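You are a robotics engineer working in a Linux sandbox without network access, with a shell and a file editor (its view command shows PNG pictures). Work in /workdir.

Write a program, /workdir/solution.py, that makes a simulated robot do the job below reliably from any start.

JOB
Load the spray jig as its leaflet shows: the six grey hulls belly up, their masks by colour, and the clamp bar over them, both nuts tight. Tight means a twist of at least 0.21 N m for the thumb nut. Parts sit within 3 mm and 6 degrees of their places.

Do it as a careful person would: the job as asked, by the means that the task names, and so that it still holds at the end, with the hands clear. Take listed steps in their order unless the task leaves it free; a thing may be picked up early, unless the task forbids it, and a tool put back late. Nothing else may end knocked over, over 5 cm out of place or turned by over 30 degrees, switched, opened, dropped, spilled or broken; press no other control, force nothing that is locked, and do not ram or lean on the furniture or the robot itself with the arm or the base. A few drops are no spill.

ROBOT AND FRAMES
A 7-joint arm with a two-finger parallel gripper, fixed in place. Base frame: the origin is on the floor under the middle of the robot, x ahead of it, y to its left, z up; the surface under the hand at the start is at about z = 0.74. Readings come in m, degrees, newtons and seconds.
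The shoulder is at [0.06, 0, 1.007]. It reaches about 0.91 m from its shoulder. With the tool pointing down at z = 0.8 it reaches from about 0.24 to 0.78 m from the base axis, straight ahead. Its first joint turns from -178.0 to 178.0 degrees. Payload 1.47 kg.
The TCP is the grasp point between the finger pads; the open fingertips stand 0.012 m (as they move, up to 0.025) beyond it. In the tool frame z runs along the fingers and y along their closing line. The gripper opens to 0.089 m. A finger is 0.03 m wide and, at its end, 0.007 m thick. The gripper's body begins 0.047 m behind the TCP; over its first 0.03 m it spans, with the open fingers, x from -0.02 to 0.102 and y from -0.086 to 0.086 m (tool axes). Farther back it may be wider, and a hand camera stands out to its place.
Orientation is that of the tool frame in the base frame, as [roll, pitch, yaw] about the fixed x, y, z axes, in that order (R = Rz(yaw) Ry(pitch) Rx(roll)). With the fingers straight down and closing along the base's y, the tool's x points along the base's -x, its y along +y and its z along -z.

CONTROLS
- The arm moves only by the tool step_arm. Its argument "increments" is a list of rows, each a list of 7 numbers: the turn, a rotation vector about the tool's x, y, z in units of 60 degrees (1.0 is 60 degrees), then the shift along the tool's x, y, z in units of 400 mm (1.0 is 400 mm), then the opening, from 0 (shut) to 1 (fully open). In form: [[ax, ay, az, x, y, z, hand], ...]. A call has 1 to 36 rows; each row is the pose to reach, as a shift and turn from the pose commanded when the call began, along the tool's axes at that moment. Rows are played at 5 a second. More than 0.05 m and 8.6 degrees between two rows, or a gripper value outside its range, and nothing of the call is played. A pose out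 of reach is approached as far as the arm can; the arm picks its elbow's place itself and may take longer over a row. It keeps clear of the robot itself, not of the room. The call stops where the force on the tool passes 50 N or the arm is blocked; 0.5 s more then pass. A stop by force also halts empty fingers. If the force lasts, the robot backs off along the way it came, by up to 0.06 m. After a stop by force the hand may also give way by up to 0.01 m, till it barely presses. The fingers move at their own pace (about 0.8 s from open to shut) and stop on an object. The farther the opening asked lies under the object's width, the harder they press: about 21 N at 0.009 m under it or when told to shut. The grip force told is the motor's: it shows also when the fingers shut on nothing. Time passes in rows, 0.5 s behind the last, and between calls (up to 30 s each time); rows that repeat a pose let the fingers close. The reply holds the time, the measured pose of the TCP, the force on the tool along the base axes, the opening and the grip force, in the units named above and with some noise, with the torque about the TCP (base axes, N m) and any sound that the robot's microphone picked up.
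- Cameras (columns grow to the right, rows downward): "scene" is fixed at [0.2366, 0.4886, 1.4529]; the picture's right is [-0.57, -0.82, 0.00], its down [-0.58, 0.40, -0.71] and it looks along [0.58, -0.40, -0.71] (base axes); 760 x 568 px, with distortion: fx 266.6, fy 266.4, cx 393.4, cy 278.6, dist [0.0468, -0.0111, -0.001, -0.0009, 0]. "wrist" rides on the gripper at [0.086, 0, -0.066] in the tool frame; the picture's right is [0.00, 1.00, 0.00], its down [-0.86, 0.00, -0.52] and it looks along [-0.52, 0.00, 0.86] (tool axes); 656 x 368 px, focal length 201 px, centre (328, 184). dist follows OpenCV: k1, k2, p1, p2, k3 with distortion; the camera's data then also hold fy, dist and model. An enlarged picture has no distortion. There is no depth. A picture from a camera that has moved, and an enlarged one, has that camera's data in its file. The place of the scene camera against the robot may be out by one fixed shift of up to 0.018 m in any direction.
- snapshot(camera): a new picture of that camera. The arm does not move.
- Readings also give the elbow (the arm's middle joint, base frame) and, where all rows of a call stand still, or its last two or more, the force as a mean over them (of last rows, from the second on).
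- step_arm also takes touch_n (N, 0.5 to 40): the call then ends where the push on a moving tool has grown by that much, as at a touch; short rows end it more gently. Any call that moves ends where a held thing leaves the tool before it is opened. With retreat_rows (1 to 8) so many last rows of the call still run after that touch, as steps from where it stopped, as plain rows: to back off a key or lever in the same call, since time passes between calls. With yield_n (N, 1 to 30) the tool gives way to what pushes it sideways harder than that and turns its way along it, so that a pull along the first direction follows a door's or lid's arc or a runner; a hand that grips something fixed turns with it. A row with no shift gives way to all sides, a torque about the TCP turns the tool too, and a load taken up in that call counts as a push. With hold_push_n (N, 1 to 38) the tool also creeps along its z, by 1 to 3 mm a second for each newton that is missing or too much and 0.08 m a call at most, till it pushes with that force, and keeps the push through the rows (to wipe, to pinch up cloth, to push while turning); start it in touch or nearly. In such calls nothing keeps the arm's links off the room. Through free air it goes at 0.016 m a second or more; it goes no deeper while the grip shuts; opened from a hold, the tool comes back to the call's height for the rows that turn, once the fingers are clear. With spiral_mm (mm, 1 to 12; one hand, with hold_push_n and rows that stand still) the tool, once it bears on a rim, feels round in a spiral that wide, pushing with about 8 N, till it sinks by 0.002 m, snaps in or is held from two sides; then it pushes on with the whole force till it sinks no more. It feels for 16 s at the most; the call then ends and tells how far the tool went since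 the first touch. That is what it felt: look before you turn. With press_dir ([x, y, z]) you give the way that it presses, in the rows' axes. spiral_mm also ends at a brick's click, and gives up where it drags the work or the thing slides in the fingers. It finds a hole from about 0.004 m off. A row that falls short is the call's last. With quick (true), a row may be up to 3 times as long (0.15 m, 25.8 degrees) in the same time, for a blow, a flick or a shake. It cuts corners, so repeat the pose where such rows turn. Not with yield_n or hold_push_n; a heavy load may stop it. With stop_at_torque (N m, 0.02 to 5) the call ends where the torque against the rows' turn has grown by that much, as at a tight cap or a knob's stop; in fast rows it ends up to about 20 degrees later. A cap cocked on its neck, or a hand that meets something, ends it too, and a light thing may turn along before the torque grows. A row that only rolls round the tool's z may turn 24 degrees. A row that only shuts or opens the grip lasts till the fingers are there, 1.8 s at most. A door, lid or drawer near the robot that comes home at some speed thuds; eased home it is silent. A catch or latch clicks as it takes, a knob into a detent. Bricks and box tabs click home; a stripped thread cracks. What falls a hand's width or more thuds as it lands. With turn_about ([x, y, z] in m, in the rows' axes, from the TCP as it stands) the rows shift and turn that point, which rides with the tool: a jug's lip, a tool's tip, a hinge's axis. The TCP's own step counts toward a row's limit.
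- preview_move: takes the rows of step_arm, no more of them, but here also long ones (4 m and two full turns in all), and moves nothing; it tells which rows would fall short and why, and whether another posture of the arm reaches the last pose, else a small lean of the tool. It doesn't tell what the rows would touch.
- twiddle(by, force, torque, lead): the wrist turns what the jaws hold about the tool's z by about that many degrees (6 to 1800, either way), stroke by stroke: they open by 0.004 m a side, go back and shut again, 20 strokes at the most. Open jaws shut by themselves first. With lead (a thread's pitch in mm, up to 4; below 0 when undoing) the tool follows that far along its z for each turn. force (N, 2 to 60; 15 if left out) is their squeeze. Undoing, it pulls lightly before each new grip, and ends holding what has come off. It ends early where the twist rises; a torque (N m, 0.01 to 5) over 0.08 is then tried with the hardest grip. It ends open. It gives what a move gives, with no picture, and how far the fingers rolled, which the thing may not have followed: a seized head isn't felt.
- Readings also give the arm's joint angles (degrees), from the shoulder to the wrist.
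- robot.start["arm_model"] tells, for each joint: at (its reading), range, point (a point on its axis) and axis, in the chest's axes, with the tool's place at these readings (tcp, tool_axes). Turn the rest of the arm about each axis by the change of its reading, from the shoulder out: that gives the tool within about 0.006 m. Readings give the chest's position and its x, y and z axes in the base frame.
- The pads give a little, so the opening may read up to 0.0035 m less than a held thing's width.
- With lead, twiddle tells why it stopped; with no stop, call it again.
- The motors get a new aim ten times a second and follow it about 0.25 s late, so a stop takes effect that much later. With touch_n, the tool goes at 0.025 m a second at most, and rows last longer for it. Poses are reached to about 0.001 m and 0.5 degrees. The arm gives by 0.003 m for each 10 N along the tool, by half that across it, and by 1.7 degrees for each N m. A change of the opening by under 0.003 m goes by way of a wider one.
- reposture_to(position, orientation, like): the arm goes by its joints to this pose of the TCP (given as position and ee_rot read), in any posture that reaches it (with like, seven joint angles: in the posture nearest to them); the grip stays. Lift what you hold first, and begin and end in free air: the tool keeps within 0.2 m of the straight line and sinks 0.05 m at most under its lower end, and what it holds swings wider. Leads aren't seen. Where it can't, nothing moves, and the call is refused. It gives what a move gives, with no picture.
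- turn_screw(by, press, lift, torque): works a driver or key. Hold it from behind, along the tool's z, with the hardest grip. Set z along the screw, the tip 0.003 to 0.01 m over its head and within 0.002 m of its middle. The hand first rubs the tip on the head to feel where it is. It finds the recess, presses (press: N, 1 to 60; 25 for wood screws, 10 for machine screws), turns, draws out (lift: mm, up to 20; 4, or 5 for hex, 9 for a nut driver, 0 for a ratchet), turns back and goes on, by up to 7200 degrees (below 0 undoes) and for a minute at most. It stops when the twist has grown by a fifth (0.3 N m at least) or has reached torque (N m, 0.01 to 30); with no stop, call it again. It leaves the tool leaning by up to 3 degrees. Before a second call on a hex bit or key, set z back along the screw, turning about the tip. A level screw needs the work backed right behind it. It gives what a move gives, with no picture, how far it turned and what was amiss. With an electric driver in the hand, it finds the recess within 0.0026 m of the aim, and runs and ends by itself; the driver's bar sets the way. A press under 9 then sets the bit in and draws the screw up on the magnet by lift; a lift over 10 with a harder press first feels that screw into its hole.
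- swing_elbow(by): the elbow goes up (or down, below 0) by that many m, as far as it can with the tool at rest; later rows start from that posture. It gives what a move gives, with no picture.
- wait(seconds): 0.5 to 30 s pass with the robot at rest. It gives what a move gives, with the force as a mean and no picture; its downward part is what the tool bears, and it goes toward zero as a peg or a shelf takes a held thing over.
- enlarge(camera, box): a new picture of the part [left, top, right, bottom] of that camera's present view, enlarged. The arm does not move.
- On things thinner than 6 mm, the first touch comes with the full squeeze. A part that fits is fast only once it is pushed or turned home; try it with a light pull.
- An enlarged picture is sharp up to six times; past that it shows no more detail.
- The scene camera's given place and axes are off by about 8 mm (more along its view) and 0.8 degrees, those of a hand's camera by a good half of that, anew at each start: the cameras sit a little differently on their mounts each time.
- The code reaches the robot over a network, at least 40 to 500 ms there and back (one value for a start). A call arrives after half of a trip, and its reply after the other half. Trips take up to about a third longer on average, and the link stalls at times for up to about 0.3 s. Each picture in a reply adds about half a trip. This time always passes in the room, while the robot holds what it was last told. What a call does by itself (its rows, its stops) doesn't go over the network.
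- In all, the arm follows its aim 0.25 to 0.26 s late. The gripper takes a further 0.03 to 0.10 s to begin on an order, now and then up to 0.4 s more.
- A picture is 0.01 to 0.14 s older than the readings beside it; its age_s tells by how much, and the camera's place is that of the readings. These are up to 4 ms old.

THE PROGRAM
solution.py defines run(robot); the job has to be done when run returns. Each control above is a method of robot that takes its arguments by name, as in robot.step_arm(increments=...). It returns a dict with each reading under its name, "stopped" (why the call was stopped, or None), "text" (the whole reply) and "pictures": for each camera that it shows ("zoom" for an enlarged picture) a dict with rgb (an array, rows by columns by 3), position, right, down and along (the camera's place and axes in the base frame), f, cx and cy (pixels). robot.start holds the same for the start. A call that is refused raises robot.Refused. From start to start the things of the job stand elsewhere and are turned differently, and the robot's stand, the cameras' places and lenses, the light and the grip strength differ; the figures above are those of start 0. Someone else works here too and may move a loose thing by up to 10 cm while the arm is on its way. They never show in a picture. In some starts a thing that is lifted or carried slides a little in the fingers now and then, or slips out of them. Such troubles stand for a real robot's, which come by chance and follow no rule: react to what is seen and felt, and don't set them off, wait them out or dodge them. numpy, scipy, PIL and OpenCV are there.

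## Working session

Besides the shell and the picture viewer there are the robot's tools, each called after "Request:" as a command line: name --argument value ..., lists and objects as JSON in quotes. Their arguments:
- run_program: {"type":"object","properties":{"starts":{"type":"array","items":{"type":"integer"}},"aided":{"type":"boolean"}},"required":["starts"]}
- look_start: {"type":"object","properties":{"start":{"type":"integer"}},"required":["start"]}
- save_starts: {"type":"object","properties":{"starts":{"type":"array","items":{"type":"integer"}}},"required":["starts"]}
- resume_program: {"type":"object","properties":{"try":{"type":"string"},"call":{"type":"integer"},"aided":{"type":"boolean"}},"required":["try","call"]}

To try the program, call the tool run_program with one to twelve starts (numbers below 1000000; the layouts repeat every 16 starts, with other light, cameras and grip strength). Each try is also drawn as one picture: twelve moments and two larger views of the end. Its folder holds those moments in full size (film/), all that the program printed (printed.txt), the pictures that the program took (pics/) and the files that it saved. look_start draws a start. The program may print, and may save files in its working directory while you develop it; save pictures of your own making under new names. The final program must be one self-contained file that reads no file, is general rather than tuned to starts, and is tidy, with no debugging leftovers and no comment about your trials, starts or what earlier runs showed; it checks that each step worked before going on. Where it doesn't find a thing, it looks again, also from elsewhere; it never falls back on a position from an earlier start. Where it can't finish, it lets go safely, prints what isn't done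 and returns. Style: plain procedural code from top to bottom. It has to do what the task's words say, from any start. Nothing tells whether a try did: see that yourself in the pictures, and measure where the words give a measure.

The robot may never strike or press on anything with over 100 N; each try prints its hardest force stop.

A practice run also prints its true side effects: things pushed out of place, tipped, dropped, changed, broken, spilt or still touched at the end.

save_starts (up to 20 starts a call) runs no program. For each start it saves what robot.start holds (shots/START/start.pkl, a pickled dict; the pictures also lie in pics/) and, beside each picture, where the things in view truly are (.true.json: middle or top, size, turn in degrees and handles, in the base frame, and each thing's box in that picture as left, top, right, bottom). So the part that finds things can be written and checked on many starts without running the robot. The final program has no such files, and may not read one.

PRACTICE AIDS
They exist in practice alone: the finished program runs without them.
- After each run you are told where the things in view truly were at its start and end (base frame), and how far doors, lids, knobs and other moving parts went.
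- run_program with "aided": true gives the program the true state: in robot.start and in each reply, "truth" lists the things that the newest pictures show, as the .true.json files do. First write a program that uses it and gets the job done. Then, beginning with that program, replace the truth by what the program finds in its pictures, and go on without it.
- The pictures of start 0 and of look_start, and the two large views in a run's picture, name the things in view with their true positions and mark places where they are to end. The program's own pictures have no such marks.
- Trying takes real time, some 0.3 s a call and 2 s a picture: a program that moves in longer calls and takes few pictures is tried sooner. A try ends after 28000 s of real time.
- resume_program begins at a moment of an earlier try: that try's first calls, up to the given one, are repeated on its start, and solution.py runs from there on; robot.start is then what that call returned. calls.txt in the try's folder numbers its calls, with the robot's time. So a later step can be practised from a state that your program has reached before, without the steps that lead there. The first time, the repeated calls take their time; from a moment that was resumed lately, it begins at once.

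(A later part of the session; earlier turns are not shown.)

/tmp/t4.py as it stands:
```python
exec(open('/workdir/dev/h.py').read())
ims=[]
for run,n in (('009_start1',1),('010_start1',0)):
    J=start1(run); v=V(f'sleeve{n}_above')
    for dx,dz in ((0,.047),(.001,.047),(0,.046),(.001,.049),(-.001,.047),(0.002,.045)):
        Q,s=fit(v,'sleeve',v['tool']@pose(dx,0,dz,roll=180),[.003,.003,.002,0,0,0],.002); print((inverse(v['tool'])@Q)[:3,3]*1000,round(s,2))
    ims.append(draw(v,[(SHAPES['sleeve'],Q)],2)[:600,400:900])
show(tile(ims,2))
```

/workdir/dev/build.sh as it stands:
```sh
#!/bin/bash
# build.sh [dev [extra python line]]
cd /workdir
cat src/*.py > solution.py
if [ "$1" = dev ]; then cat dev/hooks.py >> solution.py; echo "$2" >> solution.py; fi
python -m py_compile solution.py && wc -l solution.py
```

```bash
cd /workdir; cat src/i_handle.py src/j_run.py; cat dev/hooks.py
```

```text
# ---------------------------------------------------------------- handling parts

def look_at(robot, part, leeway):
    """Measures a part under the hand. Raises Trouble if it is not about where it was supposed to be."""
    kind = part['kind']
    if kind == 'bar':
        at, support = look_at_bar(robot, part)
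    else:
        view = photograph(robot, body_points(part), leeway)
        ranges = (0.006, 0, 0, 12 * (lean(part['pose']) > 45)) if is_round(kind) else (0, 0, 0, 1000 * leeway)
        at, support = search(view, part, pose(*middle_of(part)), (leeway, leeway, *ranges))
        for guess in [at, part['pose']] if support < KINDS[kind]['least'] + 0.2 else []:
            askew, better = fit_askew(view, kind, guess, (0, -0.07, 0.07))
            at, support = (askew, better) if better > support + 0.03 else (at, support)
    if support < KINDS[kind]['least']:
        state['doubts'].append(middle_of(part))
        raise Trouble(f'a {kind} is not where it was thought to be')
    part.update(pose=at, measured=True)


def look_at_bar(robot, bar):
    """The bar's pose from a picture of each end."""
    at, views = bar['pose'], []
    for end in sorted(apply(at, [(stud, 0, 0.008) for stud in STUDS]), key=lambda end: abs(end[0] - state['aim'][0, 3])):
        side = np.sign(end[0] - at[0, 3])
        views.append(look_from(robot, hand_pose(end[0] - 0.05 * side, end[1], 0.875, 90 - 90 * side), [end], 0.03))
    for leeway in (0.012, 0.006, 0.002):
        at, support = fit(views, 'bar', at, [0.005, 0.005, 0.008, 0, 0.03, 0.02], leeway)
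    return at, support


def look_at_grip(robot):
    """Measures how the held part sits in the fingers, between which it may slide and swing. Returns whether it could."""
    part = state['held']
    part['pose'] = state['tool'] @ part['grip']
    view = photograph(robot, body_points(part), 0.008)
    part['pose'] = view['tool'] @ part['grip']
    pivot = view['tool'] @ pose(z=fingertip(part['width']) - 0.005)
    at, support = search(view, part, pivot, (0.01 * (part['kind'] != 'bar'), 0, 0.01, 0, 20, 0))
    if support > KINDS[part['kind']]['least']:
        part['grip'] = inverse(view['tool']) @ at
    return support > KINDS[part['kind']]['least']


def pick_up(robot, part, plan):
    travel(robot, raised(plan['tool'], 0.03), plan['opening'])
    settle(robot, plan['tool'])
    if abs(set_fingers(robot, 0) - plan['width']) > 0.003:
        set_fingers(robot, plan['opening'])
        raise Trouble(f'the fingers did not close on the {part["kind"]} as planned')
    # The pads centre and straighten the part, so only an error along them stays.
    error = (inverse(plan['tool']) @ state['tool'])[:3, 3] * [1, 0, 1]
    part.update(grip=inverse(plan['tool'] @ pose(*error)) @ plan['pose'], width=plan['width'])
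    state['held'] = part
    move(robot, raised(state['aim'], 0.02), step=0.01)


def gap_over(goal):
    return (state['tool'] @ state['held']['grip'] - goal)[2, 3]


def lower(robot, goals, rim, exactly):
    """Takes the held part to the easiest of the goals, which it returns, and lowers it till it bears."""
    part = state['held']
    _, goal = best_goal(part['kind'], goals, part['grip'], part['width'], solids(part))
    if goal is not None:
        travel(robot, raised(goal @ inverse(part['grip']), rim + 0.012))
        if not look_at_grip(robot) and exactly:
            raise Trouble(f'the {part["kind"]} does not sit as it should in the fingers')
    if goal is None or strain(goal @ inverse(part['grip'])) == np.inf:
        raise Trouble(f'the {part["kind"]} cannot be set down as it is held')
    settle(robot, raised(goal @ inverse(part['grip']), rim + 0.003), KINDS[part['kind']]['size'][0])
    feel(robot, raised(goal @ inverse(part['grip']), -0.003), 5)
    if state['reply']['width'] < part['width'] / 2:
        raise Trouble(f'the {part["kind"]} has slipped out of the fingers')
    return goal


def insert(robot, seat):
    """Lowers the held part into a seat. If it stays on a rim, it feels round for the way in, more widely each time."""
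    goals, step = poses_in(seat), STEPS[seat['kind']]
    for spiral in (1, 2, 3):
        goal = lower(robot, goals, step['rim'], True)
        if gap_over(goal) > step['gap']:
            play(robot, [state['aim']] * 2, hold_push_n=8, spiral_mm=spiral, press_dir=(state['aim'][:3, :3].T @ -UP).tolist())
            state['aim'] = state['tool']
        if gap_over(goal) < step['gap']:
            return
        goals = [goal]
    raise Trouble(f'a {seat["kind"]} would not go into its place')


def release(robot):
    part, state['held'] = state['held'], None
    part.update(pose=state['tool'] @ part['grip'], measured=False)
    set_fingers(robot, part['width'] + RELEASE)
    play(robot, [raised(state['aim'], 0.012)])
    move(robot, raised(state['aim'], HOVER - 0.012), step=0.02)


def note_seat(part):
    """Counts a part as in place if it has been measured there. A nut need only sit on its stud."""
    for seat in free_seats(part['kind']):
        at = inverse(state['jig'] @ seat['pose']) @ part['pose']
        turn = 0 if is_round(part['kind']) else abs(wrap(heading(at))) if part['kind'] == 'hull' else abs(wrap(2 * heading(at))) / 2
        off = np.linalg.norm(at[:3, 3] * [1, 1, 0.2 if part['kind'] == 'nut' else 1])
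        if matches(seat, part) and off < 0.0025 and turn < 4 and lean(at) < (10 if is_round(part['kind']) else 4):
            part['seat'] = seat


def put_in_place(robot):
    part = state['held']
    seat = seat_for(part)
    insert(robot, seat)
    if part['kind'] == 'nut':
        stroke(robot)
    release(robot)
    part['pose'] = min(poses_in(seat), key=lambda at: difference(at, part['pose'])[1])
    look_at(robot, part, 0.005)
    note_seat(part)


def set_aside(robot):
    lower(robot, free_spots(state['held']), 0.005, False)
    release(robot)


def drag(robot, part, plan):
    """Presses lightly on a part with the shut fingers and draws it nearer."""
    travel(robot, raised(plan['tool'], 0.02), 0.0)
    if not feel(robot, raised(plan['tool'], -0.006), 3):
        raise Trouble(f'the fingers did not meet the {part["kind"]}')
    start = state['aim']
    end = raised(plan['end'], (start - plan['tool'])[2, 3])
    if not play(robot, line(start, end, 0.012), hold_push_n=4, press_dir=(start[:3, :3].T @ -UP).tolist()):
        part.update(pose=pose(*plan['pull']) @ part['pose'], measured=False)
    state['aim'] = state['tool']
    move(robot, raised(state['aim'], HOVER))


# ---------------------------------------------------------------- the nuts

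def roll(robot, angle, step=22, **options):
    """Turns the hand about its own axis till the last joint is at that angle."""
    turn = angle - posture(state['aim'])[2]
    count = int(abs(turn) / step) + 1
    return play(robot, [state['aim'] @ pose(yaw=turn * row / count) for row in range(1, count + 1)], **options)


def stroke(robot):
    """Turns the nut in the fingers clockwise as far as the wrist goes, with a light push that makes the thread take."""
    roll(robot, HALF_STROKE, hold_push_n=3, stop_at_torque=0.12)
    state['aim'] = state['tool']


def hard_stroke(robot):
    """A slow stroke with the hardest grip, under which a seated nut yields little by little. Returns whether it resisted."""
    set_fingers(robot, 0)
    roll(robot, HALF_STROKE, step=2.5)
    return state['reply']['torque'][2] > 0.07


def twist_test(robot, torque):
    """Tightens the nut further. Returns whether the wrist felt that much twist."""
    stopped = note(robot.twiddle(by=1080, force=15, torque=torque, lead=1))['stopped']
    state['aim'] = state['tool']
    return 'rose to the torque' in (stopped or '')


def nut_height(robot, nut):
    """How far a nut on its stud is from its seat."""
    seat = state['jig'] @ nut['seat']['pose']
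    nut['pose'] = raised(seat, 0.003)
    nut['pose'], support = search(photograph(robot, body_points(nut), 0.008), nut, seat, (0.001, 0.001, 0.005, 0, 0, 0))
    if support < KINDS['nut']['least']:
        nut['seat'] = None
        raise Trouble('a nut is no longer on its stud')
    return (nut['pose'] - seat)[2, 3]


def screw_down(robot, nut):
    """Runs a nut down its stud in light strokes, tightens it in hard ones, and goes on till the wrist feels the twist."""
    x, y, z = apply(state['jig'], nut['seat']['pose'][:3, 3])
    start = hand_pose(x, y, z + 0.003 + fingertip(NUT), bearing((x, y)) + HALF_STROKE)
    opening, twists, resisted, reached = NUT + 0.012, list(TWISTS), 0, False
    move(robot, raised(state['aim'], max(0, start[2, 3] + HOVER - state['aim'][2, 3])))
    travel(robot, raised(start, 0.02), opening)
    for _ in range(36):
        height = nut_height(robot, nut)
        nut['tight'] = reached and height < 0.0015
        if nut['tight'] or not twists:
            break
        roll(robot, -HALF_STROKE)
        settle(robot, raised(start, height))
        set_fingers(robot, NUT - 0.004)
        if height >= 0.0015:
            stroke(robot)
        elif resisted < HARD_STROKES:
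            resisted += hard_stroke(robot)
        else:
            reached = twist_test(robot, twists.pop(0))
        set_fingers(robot, opening)
    move(robot, raised(state['aim'], HOVER))
    if not nut['tight']:
        raise Trouble('a nut would not get tight')


# ---------------------------------------------------------------- the job

def slack_nuts():
    return [part for part in state['parts'] if part['kind'] == 'nut' and part['seat'] is not None and not part.get('tight')]


def step_due():
    """The first of the leaflet's steps that is not finished, or None."""
    return next((kind for kind in STEPS if free_seats(kind)), 'nut' if slack_nuts() else None)


def advance(robot, kind):
    """Deals with one part: puts it in place, or makes that possible."""
    if kind == 'nut' and slack_nuts():
        screw_down(robot, slack_nuts()[0])
        return
    part, way, plan = choose(kind)
    if part['kind'] != 'bar':
        travel(robot, raised(plan['tool'], HOVER), max(plan['opening'], 0.03))
    look_at(robot, part, 0.012)
    note_seat(part)
    plan = way(part) if part['seat'] is None else None
    if plan and way is dragging_plan:
        drag(robot, part, plan)
    elif plan:
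        pick_up(robot, part, plan)
        (put_in_place if way is seating_plan else set_aside)(robot)


def check_step(robot, kind):
    """Looks at the jig after a step. Hulls and masks that do not show in their nests are taken up again."""
    follow_jig(robot)
    if kind in ('hull', 'mask'):
        view = photograph(robot, corners(*REGIONS[-1][1:]))
        for part in state['parts']:
            if part['kind'] == kind and fit([view], kind, part['pose'], [0.001, 0.001, 0.001, 0, 0, 0.01], 0.002)[1] < KINDS[kind]['least']:
                part.update(seat=None, measured=False)


def let_go(robot):
    """Frees the hand after a setback and lifts it clear. What it still holds is set down on the bench."""
    part = state['held']
    if part is not None and set_fingers(robot, 0) > part['width'] / 2:
        try:
            set_aside(robot)
        except Trouble:
            feel(robot, moved_to(state['aim'], *state['aim'][:2, 3], TABLE), 5)
    state['held'] = None
    set_fingers(robot, max(state['reply']['width'] + 0.004, 0.02))
    play(robot, line(state['aim'], raised(state['aim'], max(0.01, CARRY + 0.05 - state['aim'][2, 3])), 0.02))


def load_jig(robot):
    """Works through the leaflet. After a setback it looks over the whole bench again; it gives up when nothing helps."""
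    setbacks, idle, troubled = state['setbacks'], 0, False
    while step_due() and len(setbacks) < 7 and idle < 16:
        kind = step_due()
        left, idle = len(free_seats(kind)), idle + 1
        try:
            if troubled:
                follow_jig(robot)
                survey(robot, kind, len(setbacks) - 1)
            troubled = False
            unwind_arm(robot)
            advance(robot, kind)
            if step_due() != kind:
                check_step(robot, kind)
        except (Trouble, robot.Refused) as trouble:
            print(f'Setback: {trouble}.')
            setbacks.append(state['tool'])
            troubled = True
            let_go(robot)
        if len(free_seats(kind)) < left:
            setbacks.clear()
            idle = 0


def run(robot):
    state.update(from_base=np.eye(4), jig=np.eye(4), mount=CAMERA_MOUNT, offsets=[], white=np.float32([180, 180, 180]),
                 focal=robot.start['pictures']['wrist']['f'], opening=FULL_OPENING, held=None, board=None, parts=[], seats=[], doubts=[], setbacks=[])
    note(robot.start)
    state['aim'] = state['tool']
    try:
        find_jig(robot)
        if not measure_jig(robot) and not measure_jig(robot):
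            raise Trouble('the labels of the jig could not be measured')
        state['seats'] = read_leaflet(robot)
        survey(robot)
        load_jig(robot)
    except (Trouble, robot.Refused) as trouble:
        print(f'Stopped: {trouble}.')
        let_go(robot)
    if not state['seats']:
        print('Not done: nothing has been loaded.')
    elif step_due():
        missing = [f'{len(free_seats(kind))} x {kind} not in place' for kind in STEPS if free_seats(kind)]
        print('Not done: ' + ', '.join(missing + ['a nut not tight'] * len(slack_nuts())) + '.')
    else:
        print('The jig is loaded and both nuts are tight.')


# ================================================================ development hooks
import pickle, time, traceback, os
np.set_printoptions(precision=1, suppress=True, linewidth=220)
DEV = {'n': 0, 'stages': None}
def log(*a):
    with open('log.txt', 'a') as f: f.write(' '.join(map(str, a)) + '\n')
def fmt(P): return '%s y%.1f l%.1f' % (P[:3, 3] * 1000, heading(P), lean(P))
def now(): return 't%.0f' % state['reply']['t']
def snap_state(): return {k: v for k, v in state.items() if k not in ('reply', 'offsets')}
class Spy:
    def __init__(self, robot): self._r = robot; self.calls = 0
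    def __getattr__(self, name):
        f = getattr(self._r, name)
        if not callable(f) or name == 'Refused': return f
        def g(**kw):
            self.calls += 1
            held = DEV.pop('armed', None) if name == 'step_arm' else None
            if held is not None:
                rows = kw['increments']; k = RNG.integers(0, len(rows)); rows = (rows + rows[-1:] * 3)[:min(k + 4, 36)]
                kw['increments'] = [row[:6] + [(held['width'] + 0.012) / FULL_OPENING if i >= k else row[6]] for i, row in enumerate(rows)]
                log('FORCED DROP', held['kind'], 'row', k, 'at', (state['aim'] @ pose(*np.array(rows[min(k, len(rows) - 1)][3:6]) * 0.4))[:3, 3] * 1000)
            r = f(**kw)
            if held is not None: r['stopped'] = 'forced drop of ' + held['kind']
            if 'position' in r:
                T = state['from_base'] @ pose(*r['position'], *r['ee_rot'][::-1]); q = r['joint angles']; m = posture(T)
                log('  c%d t%.0f %s %s %s hy%.1f l%.1f F%s Tz%.2f w%.1f/%.0f q%s m%.2f,%d,%d %s' % (self.calls, r['t'], name[:4], len(kw.get('increments', [])), T[:3, 3] * 1000, wrap(hand_yaw(T)), lean(T), np.array(r['ft_force']), r['torque'][2], r['width'] * 1000, r['finger_force'],
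                    np.round(q).astype(int), m[0], m[1], m[2], ' '.join(k[:5] for k in kw if k not in ('increments',))), r['stopped'] or '',
                    *(['\n      ' + '; '.join(l for l in r['text'].split('\n') if not l.startswith(('t:', 'position', 'ee_rot', 'ft_force', 'torque', 'width', 'finger_force', 'joint angles', 'elbow', 'chest')))] if 'spiral_mm' in kw or 'sound' in r['text'] or name == 'twiddle' else []))
            return r
        return g
_photograph = photograph
def photograph(robot, points=None, margin=0.0):
    view = _photograph(robot, points, margin)
    DEV['n'] += 1; view['n'] = DEV['n']
    small = dict(view, image=np.uint8(np.round(view['image'] * state['white'])), white=state['white'])
    pickle.dump({'view': small, 'state': snap_state(), 'call': robot.calls}, open('v%03d.pkl' % DEV['n'], 'wb'))
    log('  photo v%03d c%d zoom %.1f' % (DEV['n'], robot.calls, view['focal'] / state['focal']))
    return view
_search = search
def search(view, part, pivot, ranges):
    at, support = _search(view, part, pivot, ranges)
    log('  search v%03d %s s%.2f %s moved %s' % (view['n'], part['kind'], support, fmt(at), untwist(inverse(part['pose']) @ at) * [1000, 1000, 1000, 57.3, 57.3, 57.3]))
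    pickle.dump({'kind': part['kind'], 'prior': part['pose'], 'at': at, 'pivot': pivot, 'ranges': ranges}, open('s%03d.pkl' % view['n'], 'wb'))
    return at, support
def traced(name, after=None):
    f = globals()[name]
    def g(*a, **k):
        log('>', name, now())
        try: r = f(*a, **k)
        except Trouble as e:
            log('TROUBLE', name, e); raise
        if after: log('<', name, after(r, *a))
        return r
    globals()[name] = g
def parts_text(): return ''.join('\n      %s %s s%.2f %s %s' % (p['kind'], p['colour'], p['worth'], fmt(p['pose']), 'seated' if p['seat'] else '') for p in state['parts'])
traced('find_jig', lambda r, *a: 'shoulder %s' % (shoulder() * 1000))
traced('measure_jig', lambda r, *a: '%s jig %s mount %s' % (r, fmt(state['jig']), untwist(inverse(CAMERA_MOUNT) @ state['mount']) * [1000, 1000, 1000, 57.3, 57.3, 57.3]))
traced('follow_jig', lambda r, *a: 'jig %s %.2f' % (state['jig'][:2, 3] * 1000, heading(state['jig'])))
traced('read_leaflet', lambda r, *a: [s['colour'] for s in r if s['kind'] == 'mask'])
traced('survey', lambda r, *a: 'board %s %s' % (state['board'] is not None and fmt(state['board']), parts_text()))
traced('choose', lambda r, *a: '%s %s %s %s tool %s hy%.0f open %.0f' % (r[1].__name__, r[0]['kind'], r[0]['colour'], fmt(r[0]['pose']), fmt(r[2]['tool']), hand_yaw(r[2]['tool']), r[2]['opening'] * 1000))
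traced('look_at', lambda r, robot, part, *a: '%s %s' % (part['kind'], fmt(part['pose'])))
traced('look_at_bar', lambda r, *a: 's%.2f' % r[1])
traced('nut_height', lambda r, *a: 'H %.2f' % (r * 1000))
traced('check_step', lambda r, *a: 'seated %d' % sum(p['seat'] is not None for p in state['parts']))
traced('lower', lambda r, *a: 'goal %s GAP %.1f' % (fmt(r), gap_over(r) * 1000))
traced('put_in_place', lambda r, *a: 'seated %d' % sum(p['seat'] is not None for p in state['parts']))
for _name in ('pick_up', 'set_aside', 'drag', 'screw_down', 'let_go', 'take_stance'): traced(_name)
_due = step_due
def step_due():
    if DEV['stages'] is None: return _due()
    return next((kind for kind in DEV['stages'] if free_seats(kind)), 'nut' if slack_nuts() and DEV.get('screw', True) else None)
_advance = advance
def advance(robot, kind):
    if not DEV.get('screw', True):
        for p in slack_nuts(): p['tight'] = True
        if not free_seats(kind): return
    _advance(robot, kind)
RNG = np.random.default_rng()
_travel = travel
def travel(robot, target, opening=None):
    held = state['held']
    if held is not None and difference(state['aim'], target)[0] > 0.05 and RNG.random() < DEV.get('drop', {}).get(held['kind'], 0): DEV['armed'] = held
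    _travel(robot, target, opening)
_run = run
def run(robot):
    robot = Spy(robot)
    try: _run(robot)
    except Exception:
        log(traceback.format_exc()); print(traceback.format_exc()[-600:])
    log('END', now(), parts_text())
```

```bash
cd /workdir; time python dev/t4.py 2>&1 | tail -80
```

```text
100 8s/2.0 h~4:146>-14 h:127>-9 h:121>-3 h:115>3 hDRAG20(192) h:128>10 hDRAG40(268) h:146>17 m:54>10 m:50>3 m:59>17 m:60>-16 m~20:-52>113 m~35:-49>124 s:-5>7 s:-2>-6 b:-89>-89 w:-3>-6 w:4>7 n:-3>7 n:2>-6
101 8s/1.4 h:138>-12 h:138>-5 h:130>2 h:100>9 hASIDE~10:-61>103 h:-90>17 hDRAG30(206) h:125>23 m:49>17 m:47>9 m:60>23 m:62>-12 m:61>2 m~15:144>63 s:-14>-1 s:15>-3 b:-77>-83 w:17>-1 w:8>-3 n:5>-1 n:-1>-3
102 16s/2.2 h:-5>-25 h:130>-18 h:126>-9 h:129>-1 hASIDE:-81>90 h:-90>7 hDRAG9(98) h:119>16 m:28>7 m:45>-1 m:48>16 m:51>-25 m:53>-9 m~5:55>-21 s:-5>-7 s~10:-2>-1 b:82>84 w:-3>-7 w:-14>-1 nASIDE~9:1>-10 n:0>-7 nASIDE~9:-22>0 n:0>-1
103 10s/1.5 h:-82>-21 h:-65>-15 h:122>-8 h:107>-1 hASIDE~25:93>0 h:0>5 hDRAG30(215) h~5:146>10 m:39>5 m:50>-1 m:51>11 m:59>-21 m~20:-48>109 mDRAG45(271) m:42>-15 s:26>2 s:-6>3 b:83>84 w:-11>3 w:-3>2 n:1>2 n:-2>3
106 16s/1.7 h:-30>-12 h:122>-5 h:111>2 h:125>9 hASIDE~10:-63>103 h:-90>17 hDRAG30(277) h:121>23 m:48>17 m:56>9 m:60>23 m:63>-12 m:69>2 mASIDE~25:142>0 m:0>84 s:0>-1 s:0>-3 b:-78>-83 w:16>-1 w:7>-3 n:-4>-1 nASIDE~9:-4>10 n:0>-3
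107 17s/2.7 h:-3>-34 h:133>-27 h:126>-18 h:123>-9 h:118>0 hDRAG9(109) h:122>10 m:16>0 m:31>-9 m:41>10 m:56>71 m:-38>55 m~10:143>48 s:-4>3 s~39:29>-144 b:65>76 w:-35>5 w~10:-17>2 nASIDE~9:0>0 n:0>3 nASIDE~19:-4>0 n:0>5
108 12s/1.7 h:35>-12 h:21>-5 h:118>2 h:132>9 hASIDE~4:-67>-97 h:90>17 hDRAG30(269) h:141>23 m:48>17 m:51>9 m:60>23 m:62>-12 m:68>2 m~20:147>57 s:0>-3 s:0>-1 b:-81>-83 w:13>-1 w:4>-3 n:38>-1 nASIDE~9:-4>0 n:0>-3
109 17s/2.5 h~5:-5>145 h:143>-20 h:125>-11 h:119>-1 h:123>8 hDRAG9(91) h:-36>18 m:26>8 m:21>-1 m:54>-28 m:30>18 m:52>-11 m:142>68 s:-7>-4 s:-1>-4 b:79>83 w~20:-1>-3 w~20:-8>-3 nASIDE~19:1>-8 n:0>-4 nASIDE~9:9>0 n:0>-4
110 8s/1.8 h:129>-28 h:117>-21 h:110>-15 h:104>-7 h:110>0 hDRAG9(150) h:102>7 m:28>0 m:49>-7 m:50>7 m:50>-28 m~15:-43>99 m~40:-71>128 s:6>-1 s:-5>-2 b:75>78 w:-12>-1 w:-21>-2 n:-5>-1 n:-4>-2
111 12s/2.9 h:122>-31 h:126>-24 h:119>-16 h:121>-7 hASIDE:-60>-90 h:89>0 hDRAG9(86) h:112>9 m:30>0 m:35>-7 m:43>9 m:44>-31 m:52>-16 m~20:117>43 s:-3>-6 s:5>1 b:72>77 w:-29>-6 w:-19>1 n:0>-6 n:-6>1
real	2m4.104s
user	2m3.106s
sys	0m0.044s
```

```bash
cd /workdir; dev/build.sh dev
```

```text
1520 solution.py
```

Request:
run_program --starts '[304,301,312,315,308,311,302,306]'

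```text
start 304: the program ran to its end; ended at 1537 s after 700 calls; force stops 0; side effects: none; picture: runs/034_start304/film.png
truly, at the start (base frame, m): spray jig middle [0.423, 0.01, 0.775], turned -90.0 degrees; primed hull middle [0.257, 0.346, 0.749], turned -100.0 degrees; primed hull middle [0.335, 0.372, 0.749], turned -77.0 degrees; primed hull middle [0.416, 0.393, 0.749], turned -94.0 degrees; primed hull middle [0.495, 0.38, 0.749], turned -92.0 degrees; primed hull middle [0.555, 0.345, 0.749], turned -91.0 degrees; primed hull middle [0.632, 0.369, 0.749], turned 113.0 degrees; spray mask middle [0.42, -0.334, 0.754], turned -92.0 degrees; spray mask middle [0.269, -0.306, 0.754], turned -101.0 degrees; spray mask middle [0.344, -0.325, 0.754], turned -91.0 degrees; spray mask middle [0.55, -0.355, 0.754], turned -89.0 degrees; spray mask middle [0.635, -0.321, 0.754], turned -85.0 degrees; spray mask middle [0.485, -0.33, 0.754], turned -90.0 degrees; clamp bar middle [0.313, 0.01, 0.758], turned -90.0 degrees; spacer sleeve middle [0.355, 0.274, 0.758], turned 92.0 degrees; thick washer middle [0.259, 0.035, 0.755], turned 90.0 degrees
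truly, at the end (base frame, m): spray jig middle [0.422, 0.01, 0.775], turned -90.0 degrees; primed hull middle [0.423, 0.106, 0.761], turned 0.0 degrees; primed hull middle [0.422, -0.15, 0.761], turned 0.0 degrees; primed hull middle [0.421, -0.086, 0.761], turned 0.0 degrees; primed hull middle [0.422, -0.022, 0.761], turned 0.0 degrees; primed hull middle [0.423, 0.043, 0.761], turned 0.0 degrees; primed hull middle [0.422, 0.17, 0.761], turned 0.0 degrees; spray mask middle [0.423, 0.17, 0.775], turned 0.0 degrees; spray mask middle [0.423, 0.106, 0.775], turned 0.0 degrees; spray mask middle [0.423, 0.043, 0.775], turned 0.0 degrees; spray mask middle [0.423, -0.022, 0.775], turned 0.0 degrees; spray mask middle [0.423, -0.086, 0.775], turned 0.0 degrees; spray mask middle [0.422, -0.15, 0.775], turned 0.0 degrees; clamp bar middle [0.422, 0.009, 0.793], turned -90.0 degrees; spacer sleeve middle [0.423, 0.222, 0.77], turned 92.0 degrees; spacer sleeve middle [0.422, -0.202, 0.77], turned -82.0 degrees
Setback: a mask is not where it was thought to be.
The jig is loaded and both nuts are tight.

start 301: the program ran to its end; ended at 1398 s after 655 calls; force stops 0; side effects: none; picture: runs/034_start301/film.png
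truly, at the start (base frame, m): spray jig middle [0.423, -0.04, 0.775], turned -90.0 degrees; primed hull middle [0.254, 0.318, 0.749], turned -115.0 degrees; primed hull middle [0.34, 0.336, 0.749], turned -94.0 degrees; primed hull middle [0.42, 0.33, 0.749], turned -83.0 degrees; primed hull middle [0.491, 0.319, 0.749], turned -83.0 degrees; primed hull middle [0.56, 0.282, 0.749], turned -93.0 degrees; primed hull middle [0.635, 0.348, 0.749], turned 72.0 degrees; spray mask middle [0.405, -0.444, 0.754], turned -82.0 degrees; spray mask middle [0.237, -0.361, 0.754], turned 90.0 degrees; spray mask middle [0.313, -0.373, 0.754], turned 103.0 degrees; spray mask middle [0.561, -0.379, 0.754], turned -90.0 degrees; spray mask middle [0.634, -0.337, 0.754], turned 96.0 degrees; spray mask middle [0.495, -0.356, 0.754], turned -94.0 degrees; clamp bar middle [0.312, -0.035, 0.758], turned -88.0 degrees; spacer sleeve middle [0.265, 0.153, 0.764], turned -167.0 degrees; thick washer middle [0.257, -0.012, 0.755], turned 92.0 degrees
truly, at the end (base frame, m): spray jig middle [0.422, -0.04, 0.775], turned -90.0 degrees; primed hull middle [0.423, -0.2, 0.761], turned 0.0 degrees; primed hull middle [0.423, -0.136, 0.761], turned 0.0 degrees; primed hull middle [0.422, -0.072, 0.761], turned 0.0 degrees; primed hull middle [0.422, -0.008, 0.761], turned 0.0 degrees; primed hull middle [0.422, 0.056, 0.761], turned 0.0 degrees; primed hull middle [0.422, 0.121, 0.761], turned 0.0 degrees; spray mask middle [0.421, 0.12, 0.775], turned 0.0 degrees; spray mask middle [0.422, 0.056, 0.775], turned -180.0 degrees; spray mask middle [0.422, -0.008, 0.775], turned 180.0 degrees; spray mask middle [0.421, -0.071, 0.775], turned 0.0 degrees; spray mask middle [0.422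, -0.136, 0.775], turned 180.0 degrees; spray mask middle [0.422, -0.2, 0.775], turned 0.0 degrees; clamp bar middle [0.422, -0.04, 0.793], turned -90.0 degrees; spacer sleeve middle [0.422, 0.172, 0.77], turned 178.0 degrees; spacer sleeve middle [0.422, -0.252, 0.77], turned -16.0 degrees
The jig is loaded and both nuts are tight.

start 312: the program ran to its end; ended at 1578 s after 707 calls; force stops 0; side effects: none; picture: runs/034_start312/film.png
truly, at the start (base frame, m): spray jig middle [0.423, -0.14, 0.775], turned -90.0 degrees; primed hull middle [0.266, 0.229, 0.749], turned -101.0 degrees; primed hull middle [0.343, 0.16, 0.749], turned -76.0 degrees; primed hull middle [0.418, 0.196, 0.749], turned -89.0 degrees; primed hull middle [0.489, 0.198, 0.749], turned -83.0 degrees; primed hull middle [0.555, 0.212, 0.749], turned -92.0 degrees; primed hull middle [0.622, 0.179, 0.749], turned -94.0 degrees; spray mask middle [0.415, -0.48, 0.754], turned -92.0 degrees; spray mask middle [0.263, -0.499, 0.754], turned -83.0 degrees; spray mask middle [0.342, -0.483, 0.754], turned -82.0 degrees; spray mask middle [0.56, -0.438, 0.754], turned -93.0 degrees; spray mask middle [0.639, -0.502, 0.754], turned -88.0 degrees; spray mask middle [0.489, -0.471, 0.754], turned -93.0 degrees; clamp bar middle [0.313, -0.14, 0.758], turned -90.0 degrees; spacer sleeve middle [0.265, 0.107, 0.758], turned -96.0 degrees; thick washer middle [0.259, -0.115, 0.755], turned 90.0 degrees
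truly, at the end (base frame, m): spray jig middle [0.423, -0.14, 0.775], turned -90.0 degrees; primed hull middle [0.423, -0.3, 0.761], turned 0.0 degrees; primed hull middle [0.423, -0.236, 0.761], turned 0.0 degrees; primed hull middle [0.423, -0.172, 0.761], turned 0.0 degrees; primed hull middle [0.423, -0.108, 0.761], turned 0.0 degrees; primed hull middle [0.423, -0.044, 0.761], turned 0.0 degrees; primed hull middle [0.424, 0.02, 0.761], turned 0.0 degrees; spray mask middle [0.423, 0.02, 0.775], turned 0.0 degrees; spray mask middle [0.423, -0.044, 0.775], turned 0.0 degrees; spray mask middle [0.422, -0.108, 0.775], turned 0.0 degrees; spray mask middle [0.423, -0.171, 0.775], turned 0.0 degrees; spray mask middle [0.422, -0.236, 0.775], turned 180.0 degrees; spray mask middle [0.422, -0.3, 0.775], turned 0.0 degrees; clamp bar middle [0.422, -0.141, 0.793], turned -90.0 degrees; spacer sleeve middle [0.423, 0.072, 0.77], turned -109.0 degrees; thumb nut middle [0.423, 0.072, 0.807], turned 175.0 degrees
The jig is loaded and both nuts are tight.

start 315: the program ran to its end; ended at 1529 s after 681 calls; force stops 0; side effects: none; picture: runs/034_start315/film.png
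truly, at the start (base frame, m): spray jig middle [0.423, -0.09, 0.775], turned -90.0 degrees; primed hull middle [0.252, 0.272, 0.749], turned 58.0 degrees; primed hull middle [0.332, 0.259, 0.749], turned -90.0 degrees; primed hull middle [0.402, 0.289, 0.749], turned -87.0 degrees; primed hull middle [0.468, 0.257, 0.749], turned -92.0 degrees; primed hull middle [0.56, 0.229, 0.749], turned -93.0 degrees; primed hull middle [0.64, 0.217, 0.749], turned -94.0 degrees; spray mask middle [0.417, -0.413, 0.754], turned -90.0 degrees; spray mask middle [0.271, -0.461, 0.754], turned -82.0 degrees; spray mask middle [0.345, -0.43, 0.754], turned -88.0 degrees; spray mask middle [0.528, -0.358, 0.754], turned 176.0 degrees; spray mask middle [0.625, -0.47, 0.754], turned -98.0 degrees; spray mask middle [0.546, -0.469, 0.754], turned 84.0 degrees; clamp bar middle [0.319, -0.117, 0.758], turned -90.0 degrees; spacer sleeve middle [0.428, 0.178, 0.758], turned 149.0 degrees; thick washer middle [0.265, -0.092, 0.755], turned 90.0 degrees
truly, at the end (base frame, m): spray jig middle [0.421, -0.09, 0.775], turned -90.0 degrees; primed hull middle [0.422, -0.25, 0.761], turned 0.0 degrees; primed hull middle [0.421, -0.185, 0.761], turned 0.0 degrees; primed hull middle [0.422, -0.122, 0.761], turned 0.0 degrees; primed hull middle [0.422, -0.058, 0.761], turned 0.0 degrees; primed hull middle [0.421, 0.007, 0.761], turned 0.0 degrees; primed hull middle [0.421, 0.071, 0.761], turned 0.0 degrees; spray mask middle [0.422, 0.071, 0.775], turned 0.0 degrees; spray mask middle [0.421, 0.007, 0.775], turned 0.0 degrees; spray mask middle [0.422, -0.058, 0.775], turned 0.0 degrees; spray mask middle [0.422, -0.122, 0.775], turned 180.0 degrees; spray mask middle [0.421, -0.185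, 0.775], turned 0.0 degrees; spray mask middle [0.422, -0.25, 0.775], turned 0.0 degrees; clamp bar middle [0.421, -0.089, 0.793], turned -90.0 degrees; spacer sleeve middle [0.421, 0.122, 0.77], turned 133.0 degrees; spacer sleeve middle [0.421, -0.301, 0.77], turned 111.0 degrees
The jig is loaded and both nuts are tight.

start 308: the program ran to its end; ended at 730 s after 305 calls; force stops 0; side effects: none; picture: runs/034_start308/film.png
truly, at the start (base frame, m): spray jig middle [0.433, 0.377, 0.775], turned -45.0 degrees; primed hull middle [0.07, 0.529, 0.749], turned -62.0 degrees; primed hull middle [0.139, 0.573, 0.749], turned -46.0 degrees; primed hull middle [0.191, 0.608, 0.749], turned -44.0 degrees; primed hull middle [0.232, 0.658, 0.749], turned -40.0 degrees; primed hull middle [0.259, 0.737, 0.749], turned -46.0 degrees; primed hull middle [0.317, 0.787, 0.749], turned -64.0 degrees; spray mask middle [0.668, 0.131, 0.754], turned -47.0 degrees; spray mask middle [0.531, 0.047, 0.754], turned -49.0 degrees; spray mask middle [0.612, 0.085, 0.754], turned -42.0 degrees; spray mask middle [0.791, 0.221, 0.754], turned -35.0 degrees; spray mask middle [0.826, 0.292, 0.754], turned -45.0 degrees; spray mask middle [0.722, 0.17, 0.754], turned -47.0 degrees; clamp bar middle [0.356, 0.299, 0.758], turned -45.0 degrees; spacer sleeve middle [0.284, 0.592, 0.758], turned 35.0 degrees; thick washer middle [0.3, 0.279, 0.755], turned 135.0 degrees
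truly, at the end (base frame, m): spray jig middle [0.433, 0.377, 0.775], turned -45.0 degrees; primed hull middle [0.547, 0.264, 0.761], turned 45.0 degrees; primed hull middle [0.502, 0.309, 0.761], turned 45.0 degrees; primed hull middle [0.457, 0.355, 0.761], turned 45.0 degrees; primed hull middle [0.411, 0.401, 0.761], turned 45.0 degrees; primed hull middle [0.366, 0.445, 0.761], turned 45.0 degrees; primed hull middle [0.321, 0.49, 0.761], turned 45.0 degrees; spray mask middle [0.668, 0.131, 0.754], turned -47.0 degrees; spray mask middle [0.366, 0.445, 0.775], turned 45.0 degrees; spray mask middle [0.68, 0.157, 0.765], turned -47.0 degrees; spray mask middle [0.791, 0.221, 0.754], turned -35.0 degrees; spray mask middle [0.826, 0.292, 0.754], turned -45.0 degrees; spray mask middle [0.723, 0.171, 0.754], turned -47.0 degrees; clamp bar middle [0.356, 0.299, 0.758], turned -45.0 degrees; spacer sleeve middle [0.284, 0.592, 0.758], turned 35.0 degrees; thick washer middle [0.3, 0.279, 0.755], turned 135.0 degrees
Setback: a move was cut short: stopped in row 11: the held thing left the tool; the commanded pose is now the measured one.
Setback: a mask is not where it was thought to be.
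Setback: a mask is not where it was thought to be.
Setback: the fingers did not close on the mask as planned.
Setback: something is in the way of the hand.
Setback: something is in the way of the hand.
Setback: a mask is not where it was thought to be.
Not done: 5 x mask not in place, 2 x sleeve not in place, 1 x bar not in place, 2 x washer not in place, 2 x nut not in place.

start 311: the program ran to its end; ended at 1759 s after 788 calls; force stops 0; side effects: none; picture: runs/034_start311/film.png
truly, at the start (base frame, m): spray jig middle [0.469, 0.342, 0.775], turned -45.0 degrees; primed hull middle [0.151, 0.413, 0.749], turned 160.0 degrees; primed hull middle [0.158, 0.527, 0.749], turned 145.0 degrees; primed hull middle [0.251, 0.545, 0.749], turned -52.0 degrees; primed hull middle [0.292, 0.611, 0.749], turned -38.0 degrees; primed hull middle [0.301, 0.695, 0.749], turned -44.0 degrees; primed hull middle [0.383, 0.734, 0.749], turned -77.0 degrees; spray mask middle [0.73, 0.064, 0.754], turned 134.0 degrees; spray mask middle [0.597, -0.026, 0.754], turned -43.0 degrees; spray mask middle [0.645, 0.038, 0.754], turned -47.0 degrees; spray mask middle [0.798, 0.197, 0.754], turned -40.0 degrees; spray mask middle [0.86, 0.25, 0.754], turned -37.0 degrees; spray mask middle [0.742, 0.148, 0.754], turned -47.0 degrees; clamp bar middle [0.391, 0.264, 0.758], turned -45.0 degrees; spacer sleeve middle [0.212, 0.444, 0.758], turned -153.0 degrees; thick washer middle [0.335, 0.243, 0.755], turned 135.0 degrees
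truly, at the end (base frame, m): spray jig middle [0.468, 0.341, 0.775], turned -45.0 degrees; primed hull middle [0.582, 0.229, 0.761], turned 45.0 degrees; primed hull middle [0.537, 0.273, 0.761], turned 45.0 degrees; primed hull middle [0.492, 0.319, 0.761], turned 45.0 degrees; primed hull middle [0.445, 0.364, 0.761], turned 45.0 degrees; primed hull middle [0.401, 0.409, 0.761], turned 45.0 degrees; primed hull middle [0.356, 0.455, 0.761], turned 45.0 degrees; spray mask middle [0.355, 0.453, 0.775], turned -135.0 degrees; spray mask middle [0.4, 0.409, 0.775], turned 45.0 degrees; spray mask middle [0.446, 0.364, 0.775], turned 45.0 degrees; spray mask middle [0.491, 0.318, 0.775], turned -135.0 degrees; spray mask middle [0.536, 0.273, 0.775], turned 45.0 degrees; spray mask middle [0.581, 0.228, 0.775], turned 45.0 degrees; clamp bar middle [0.468, 0.342, 0.793], turned -45.0 degrees; spacer sleeve middle [0.318, 0.491, 0.77], turned -139.0 degrees; spacer sleeve middle [0.619, 0.191, 0.77], turned 21.0 degrees
Setback: a move was cut short: stopped in row 10: the held thing left the tool; the commanded pose is now the measured one.
Setback: a move was cut short: stopped in row 10: the held thing left the tool; the commanded pose is now the measured one.
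Setback: a mask is not where it was thought to be.
Setback: a nut is not where it was thought to be.
The jig is loaded and both nuts are tight.

start 302: the program ran to its end; ended at 1516 s after 628 calls; force stops 0; side effects: none; picture: runs/034_start302/film.png
truly, at the start (base frame, m): spray jig middle [0.469, 0.271, 0.775], turned -45.0 degrees; primed hull middle [0.131, 0.409, 0.749], turned -49.0 degrees; primed hull middle [0.19, 0.445, 0.749], turned -44.0 degrees; primed hull middle [0.24, 0.496, 0.749], turned -40.0 degrees; primed hull middle [0.29, 0.54, 0.749], turned -37.0 degrees; primed hull middle [0.338, 0.585, 0.749], turned -45.0 degrees; primed hull middle [0.378, 0.66, 0.749], turned -31.0 degrees; spray mask middle [0.703, 0.023, 0.754], turned -48.0 degrees; spray mask middle [0.608, -0.106, 0.754], turned -39.0 degrees; spray mask middle [0.635, -0.017, 0.754], turned -52.0 degrees; spray mask middle [0.803, 0.124, 0.754], turned -46.0 degrees; spray mask middle [0.853, 0.176, 0.754], turned 136.0 degrees; spray mask middle [0.74, 0.086, 0.754], turned -44.0 degrees; clamp bar middle [0.391, 0.193, 0.758], turned -45.0 degrees; spacer sleeve middle [0.108, 0.341, 0.758], turned -52.0 degrees; thick washer middle [0.335, 0.173, 0.755], turned 135.0 degrees
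truly, at the end (base frame, m): spray jig middle [0.468, 0.27, 0.775], turned -45.0 degrees; primed hull middle [0.581, 0.158, 0.761], turned 45.0 degrees; primed hull middle [0.535, 0.202, 0.761], turned 45.0 degrees; primed hull middle [0.49, 0.247, 0.761], turned 45.0 degrees; primed hull middle [0.446, 0.294, 0.761], turned 45.0 degrees; primed hull middle [0.401, 0.338, 0.761], turned 45.0 degrees; primed hull middle [0.356, 0.385, 0.761], turned 45.0 degrees; spray mask middle [0.355, 0.384, 0.775], turned 45.0 degrees; spray mask middle [0.401, 0.338, 0.775], turned 45.0 degrees; spray mask middle [0.446, 0.294, 0.775], turned 45.0 degrees; spray mask middle [0.491, 0.248, 0.775], turned -135.0 degrees; spray mask middle [0.536, 0.203, 0.775], turned 45.0 degrees; spray mask middle [0.582, 0.157, 0.775], turned 45.0 degrees; clamp bar middle [0.468, 0.27, 0.793], turned -45.0 degrees; spacer sleeve middle [0.318, 0.421, 0.77], turned -82.0 degrees; spacer sleeve middle [0.618, 0.12, 0.77], turned -90.0 degrees
The jig is loaded and both nuts are tight.

start 306: the program ran to its end; ended at 1762 s after 676 calls; force stops 0; side effects: none; picture: runs/034_start306/film.png
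truly, at the start (base frame, m): spray jig middle [0.398, 0.342, 0.775], turned -45.0 degrees; primed hull middle [0.04, 0.471, 0.749], turned 158.0 degrees; primed hull middle [0.09, 0.535, 0.749], turned -40.0 degrees; primed hull middle [0.174, 0.547, 0.749], turned -36.0 degrees; primed hull middle [0.248, 0.616, 0.749], turned -31.0 degrees; primed hull middle [0.304, 0.678, 0.749], turned 137.0 degrees; primed hull middle [0.314, 0.762, 0.749], turned 135.0 degrees; spray mask middle [0.628, 0.101, 0.754], turned -50.0 degrees; spray mask middle [0.532, -0.007, 0.754], turned -51.0 degrees; spray mask middle [0.583, 0.046, 0.754], turned -43.0 degrees; spray mask middle [0.714, 0.215, 0.754], turned -43.0 degrees; spray mask middle [0.756, 0.273, 0.754], turned 130.0 degrees; spray mask middle [0.682, 0.145, 0.754], turned -45.0 degrees; clamp bar middle [0.32, 0.264, 0.758], turned -45.0 degrees; spacer sleeve middle [0.083, 0.366, 0.758], turned -66.0 degrees; thick washer middle [0.264, 0.243, 0.755], turned 135.0 degrees
truly, at the end (base frame, m): spray jig middle [0.398, 0.341, 0.775], turned -45.0 degrees; primed hull middle [0.51, 0.228, 0.761], turned 45.0 degrees; primed hull middle [0.465, 0.274, 0.761], turned 45.0 degrees; primed hull middle [0.42, 0.319, 0.761], turned 45.0 degrees; primed hull middle [0.375, 0.364, 0.761], turned 45.0 degrees; primed hull middle [0.33, 0.41, 0.761], turned 45.0 degrees; primed hull middle [0.285, 0.455, 0.761], turned 45.0 degrees; spray mask middle [0.285, 0.455, 0.775], turned 45.0 degrees; spray mask middle [0.33, 0.41, 0.775], turned 45.0 degrees; spray mask middle [0.375, 0.364, 0.775], turned 45.0 degrees; spray mask middle [0.42, 0.319, 0.775], turned 45.0 degrees; spray mask middle [0.466, 0.274, 0.775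], turned -135.0 degrees; spray mask middle [0.511, 0.228, 0.775], turned 45.0 degrees; clamp bar middle [0.398, 0.342, 0.793], turned -45.0 degrees; spacer sleeve middle [0.248, 0.492, 0.77], turned -81.0 degrees; spacer sleeve middle [0.548, 0.191, 0.77], turned 58.0 degrees
The jig is loaded and both nuts are tight.
```

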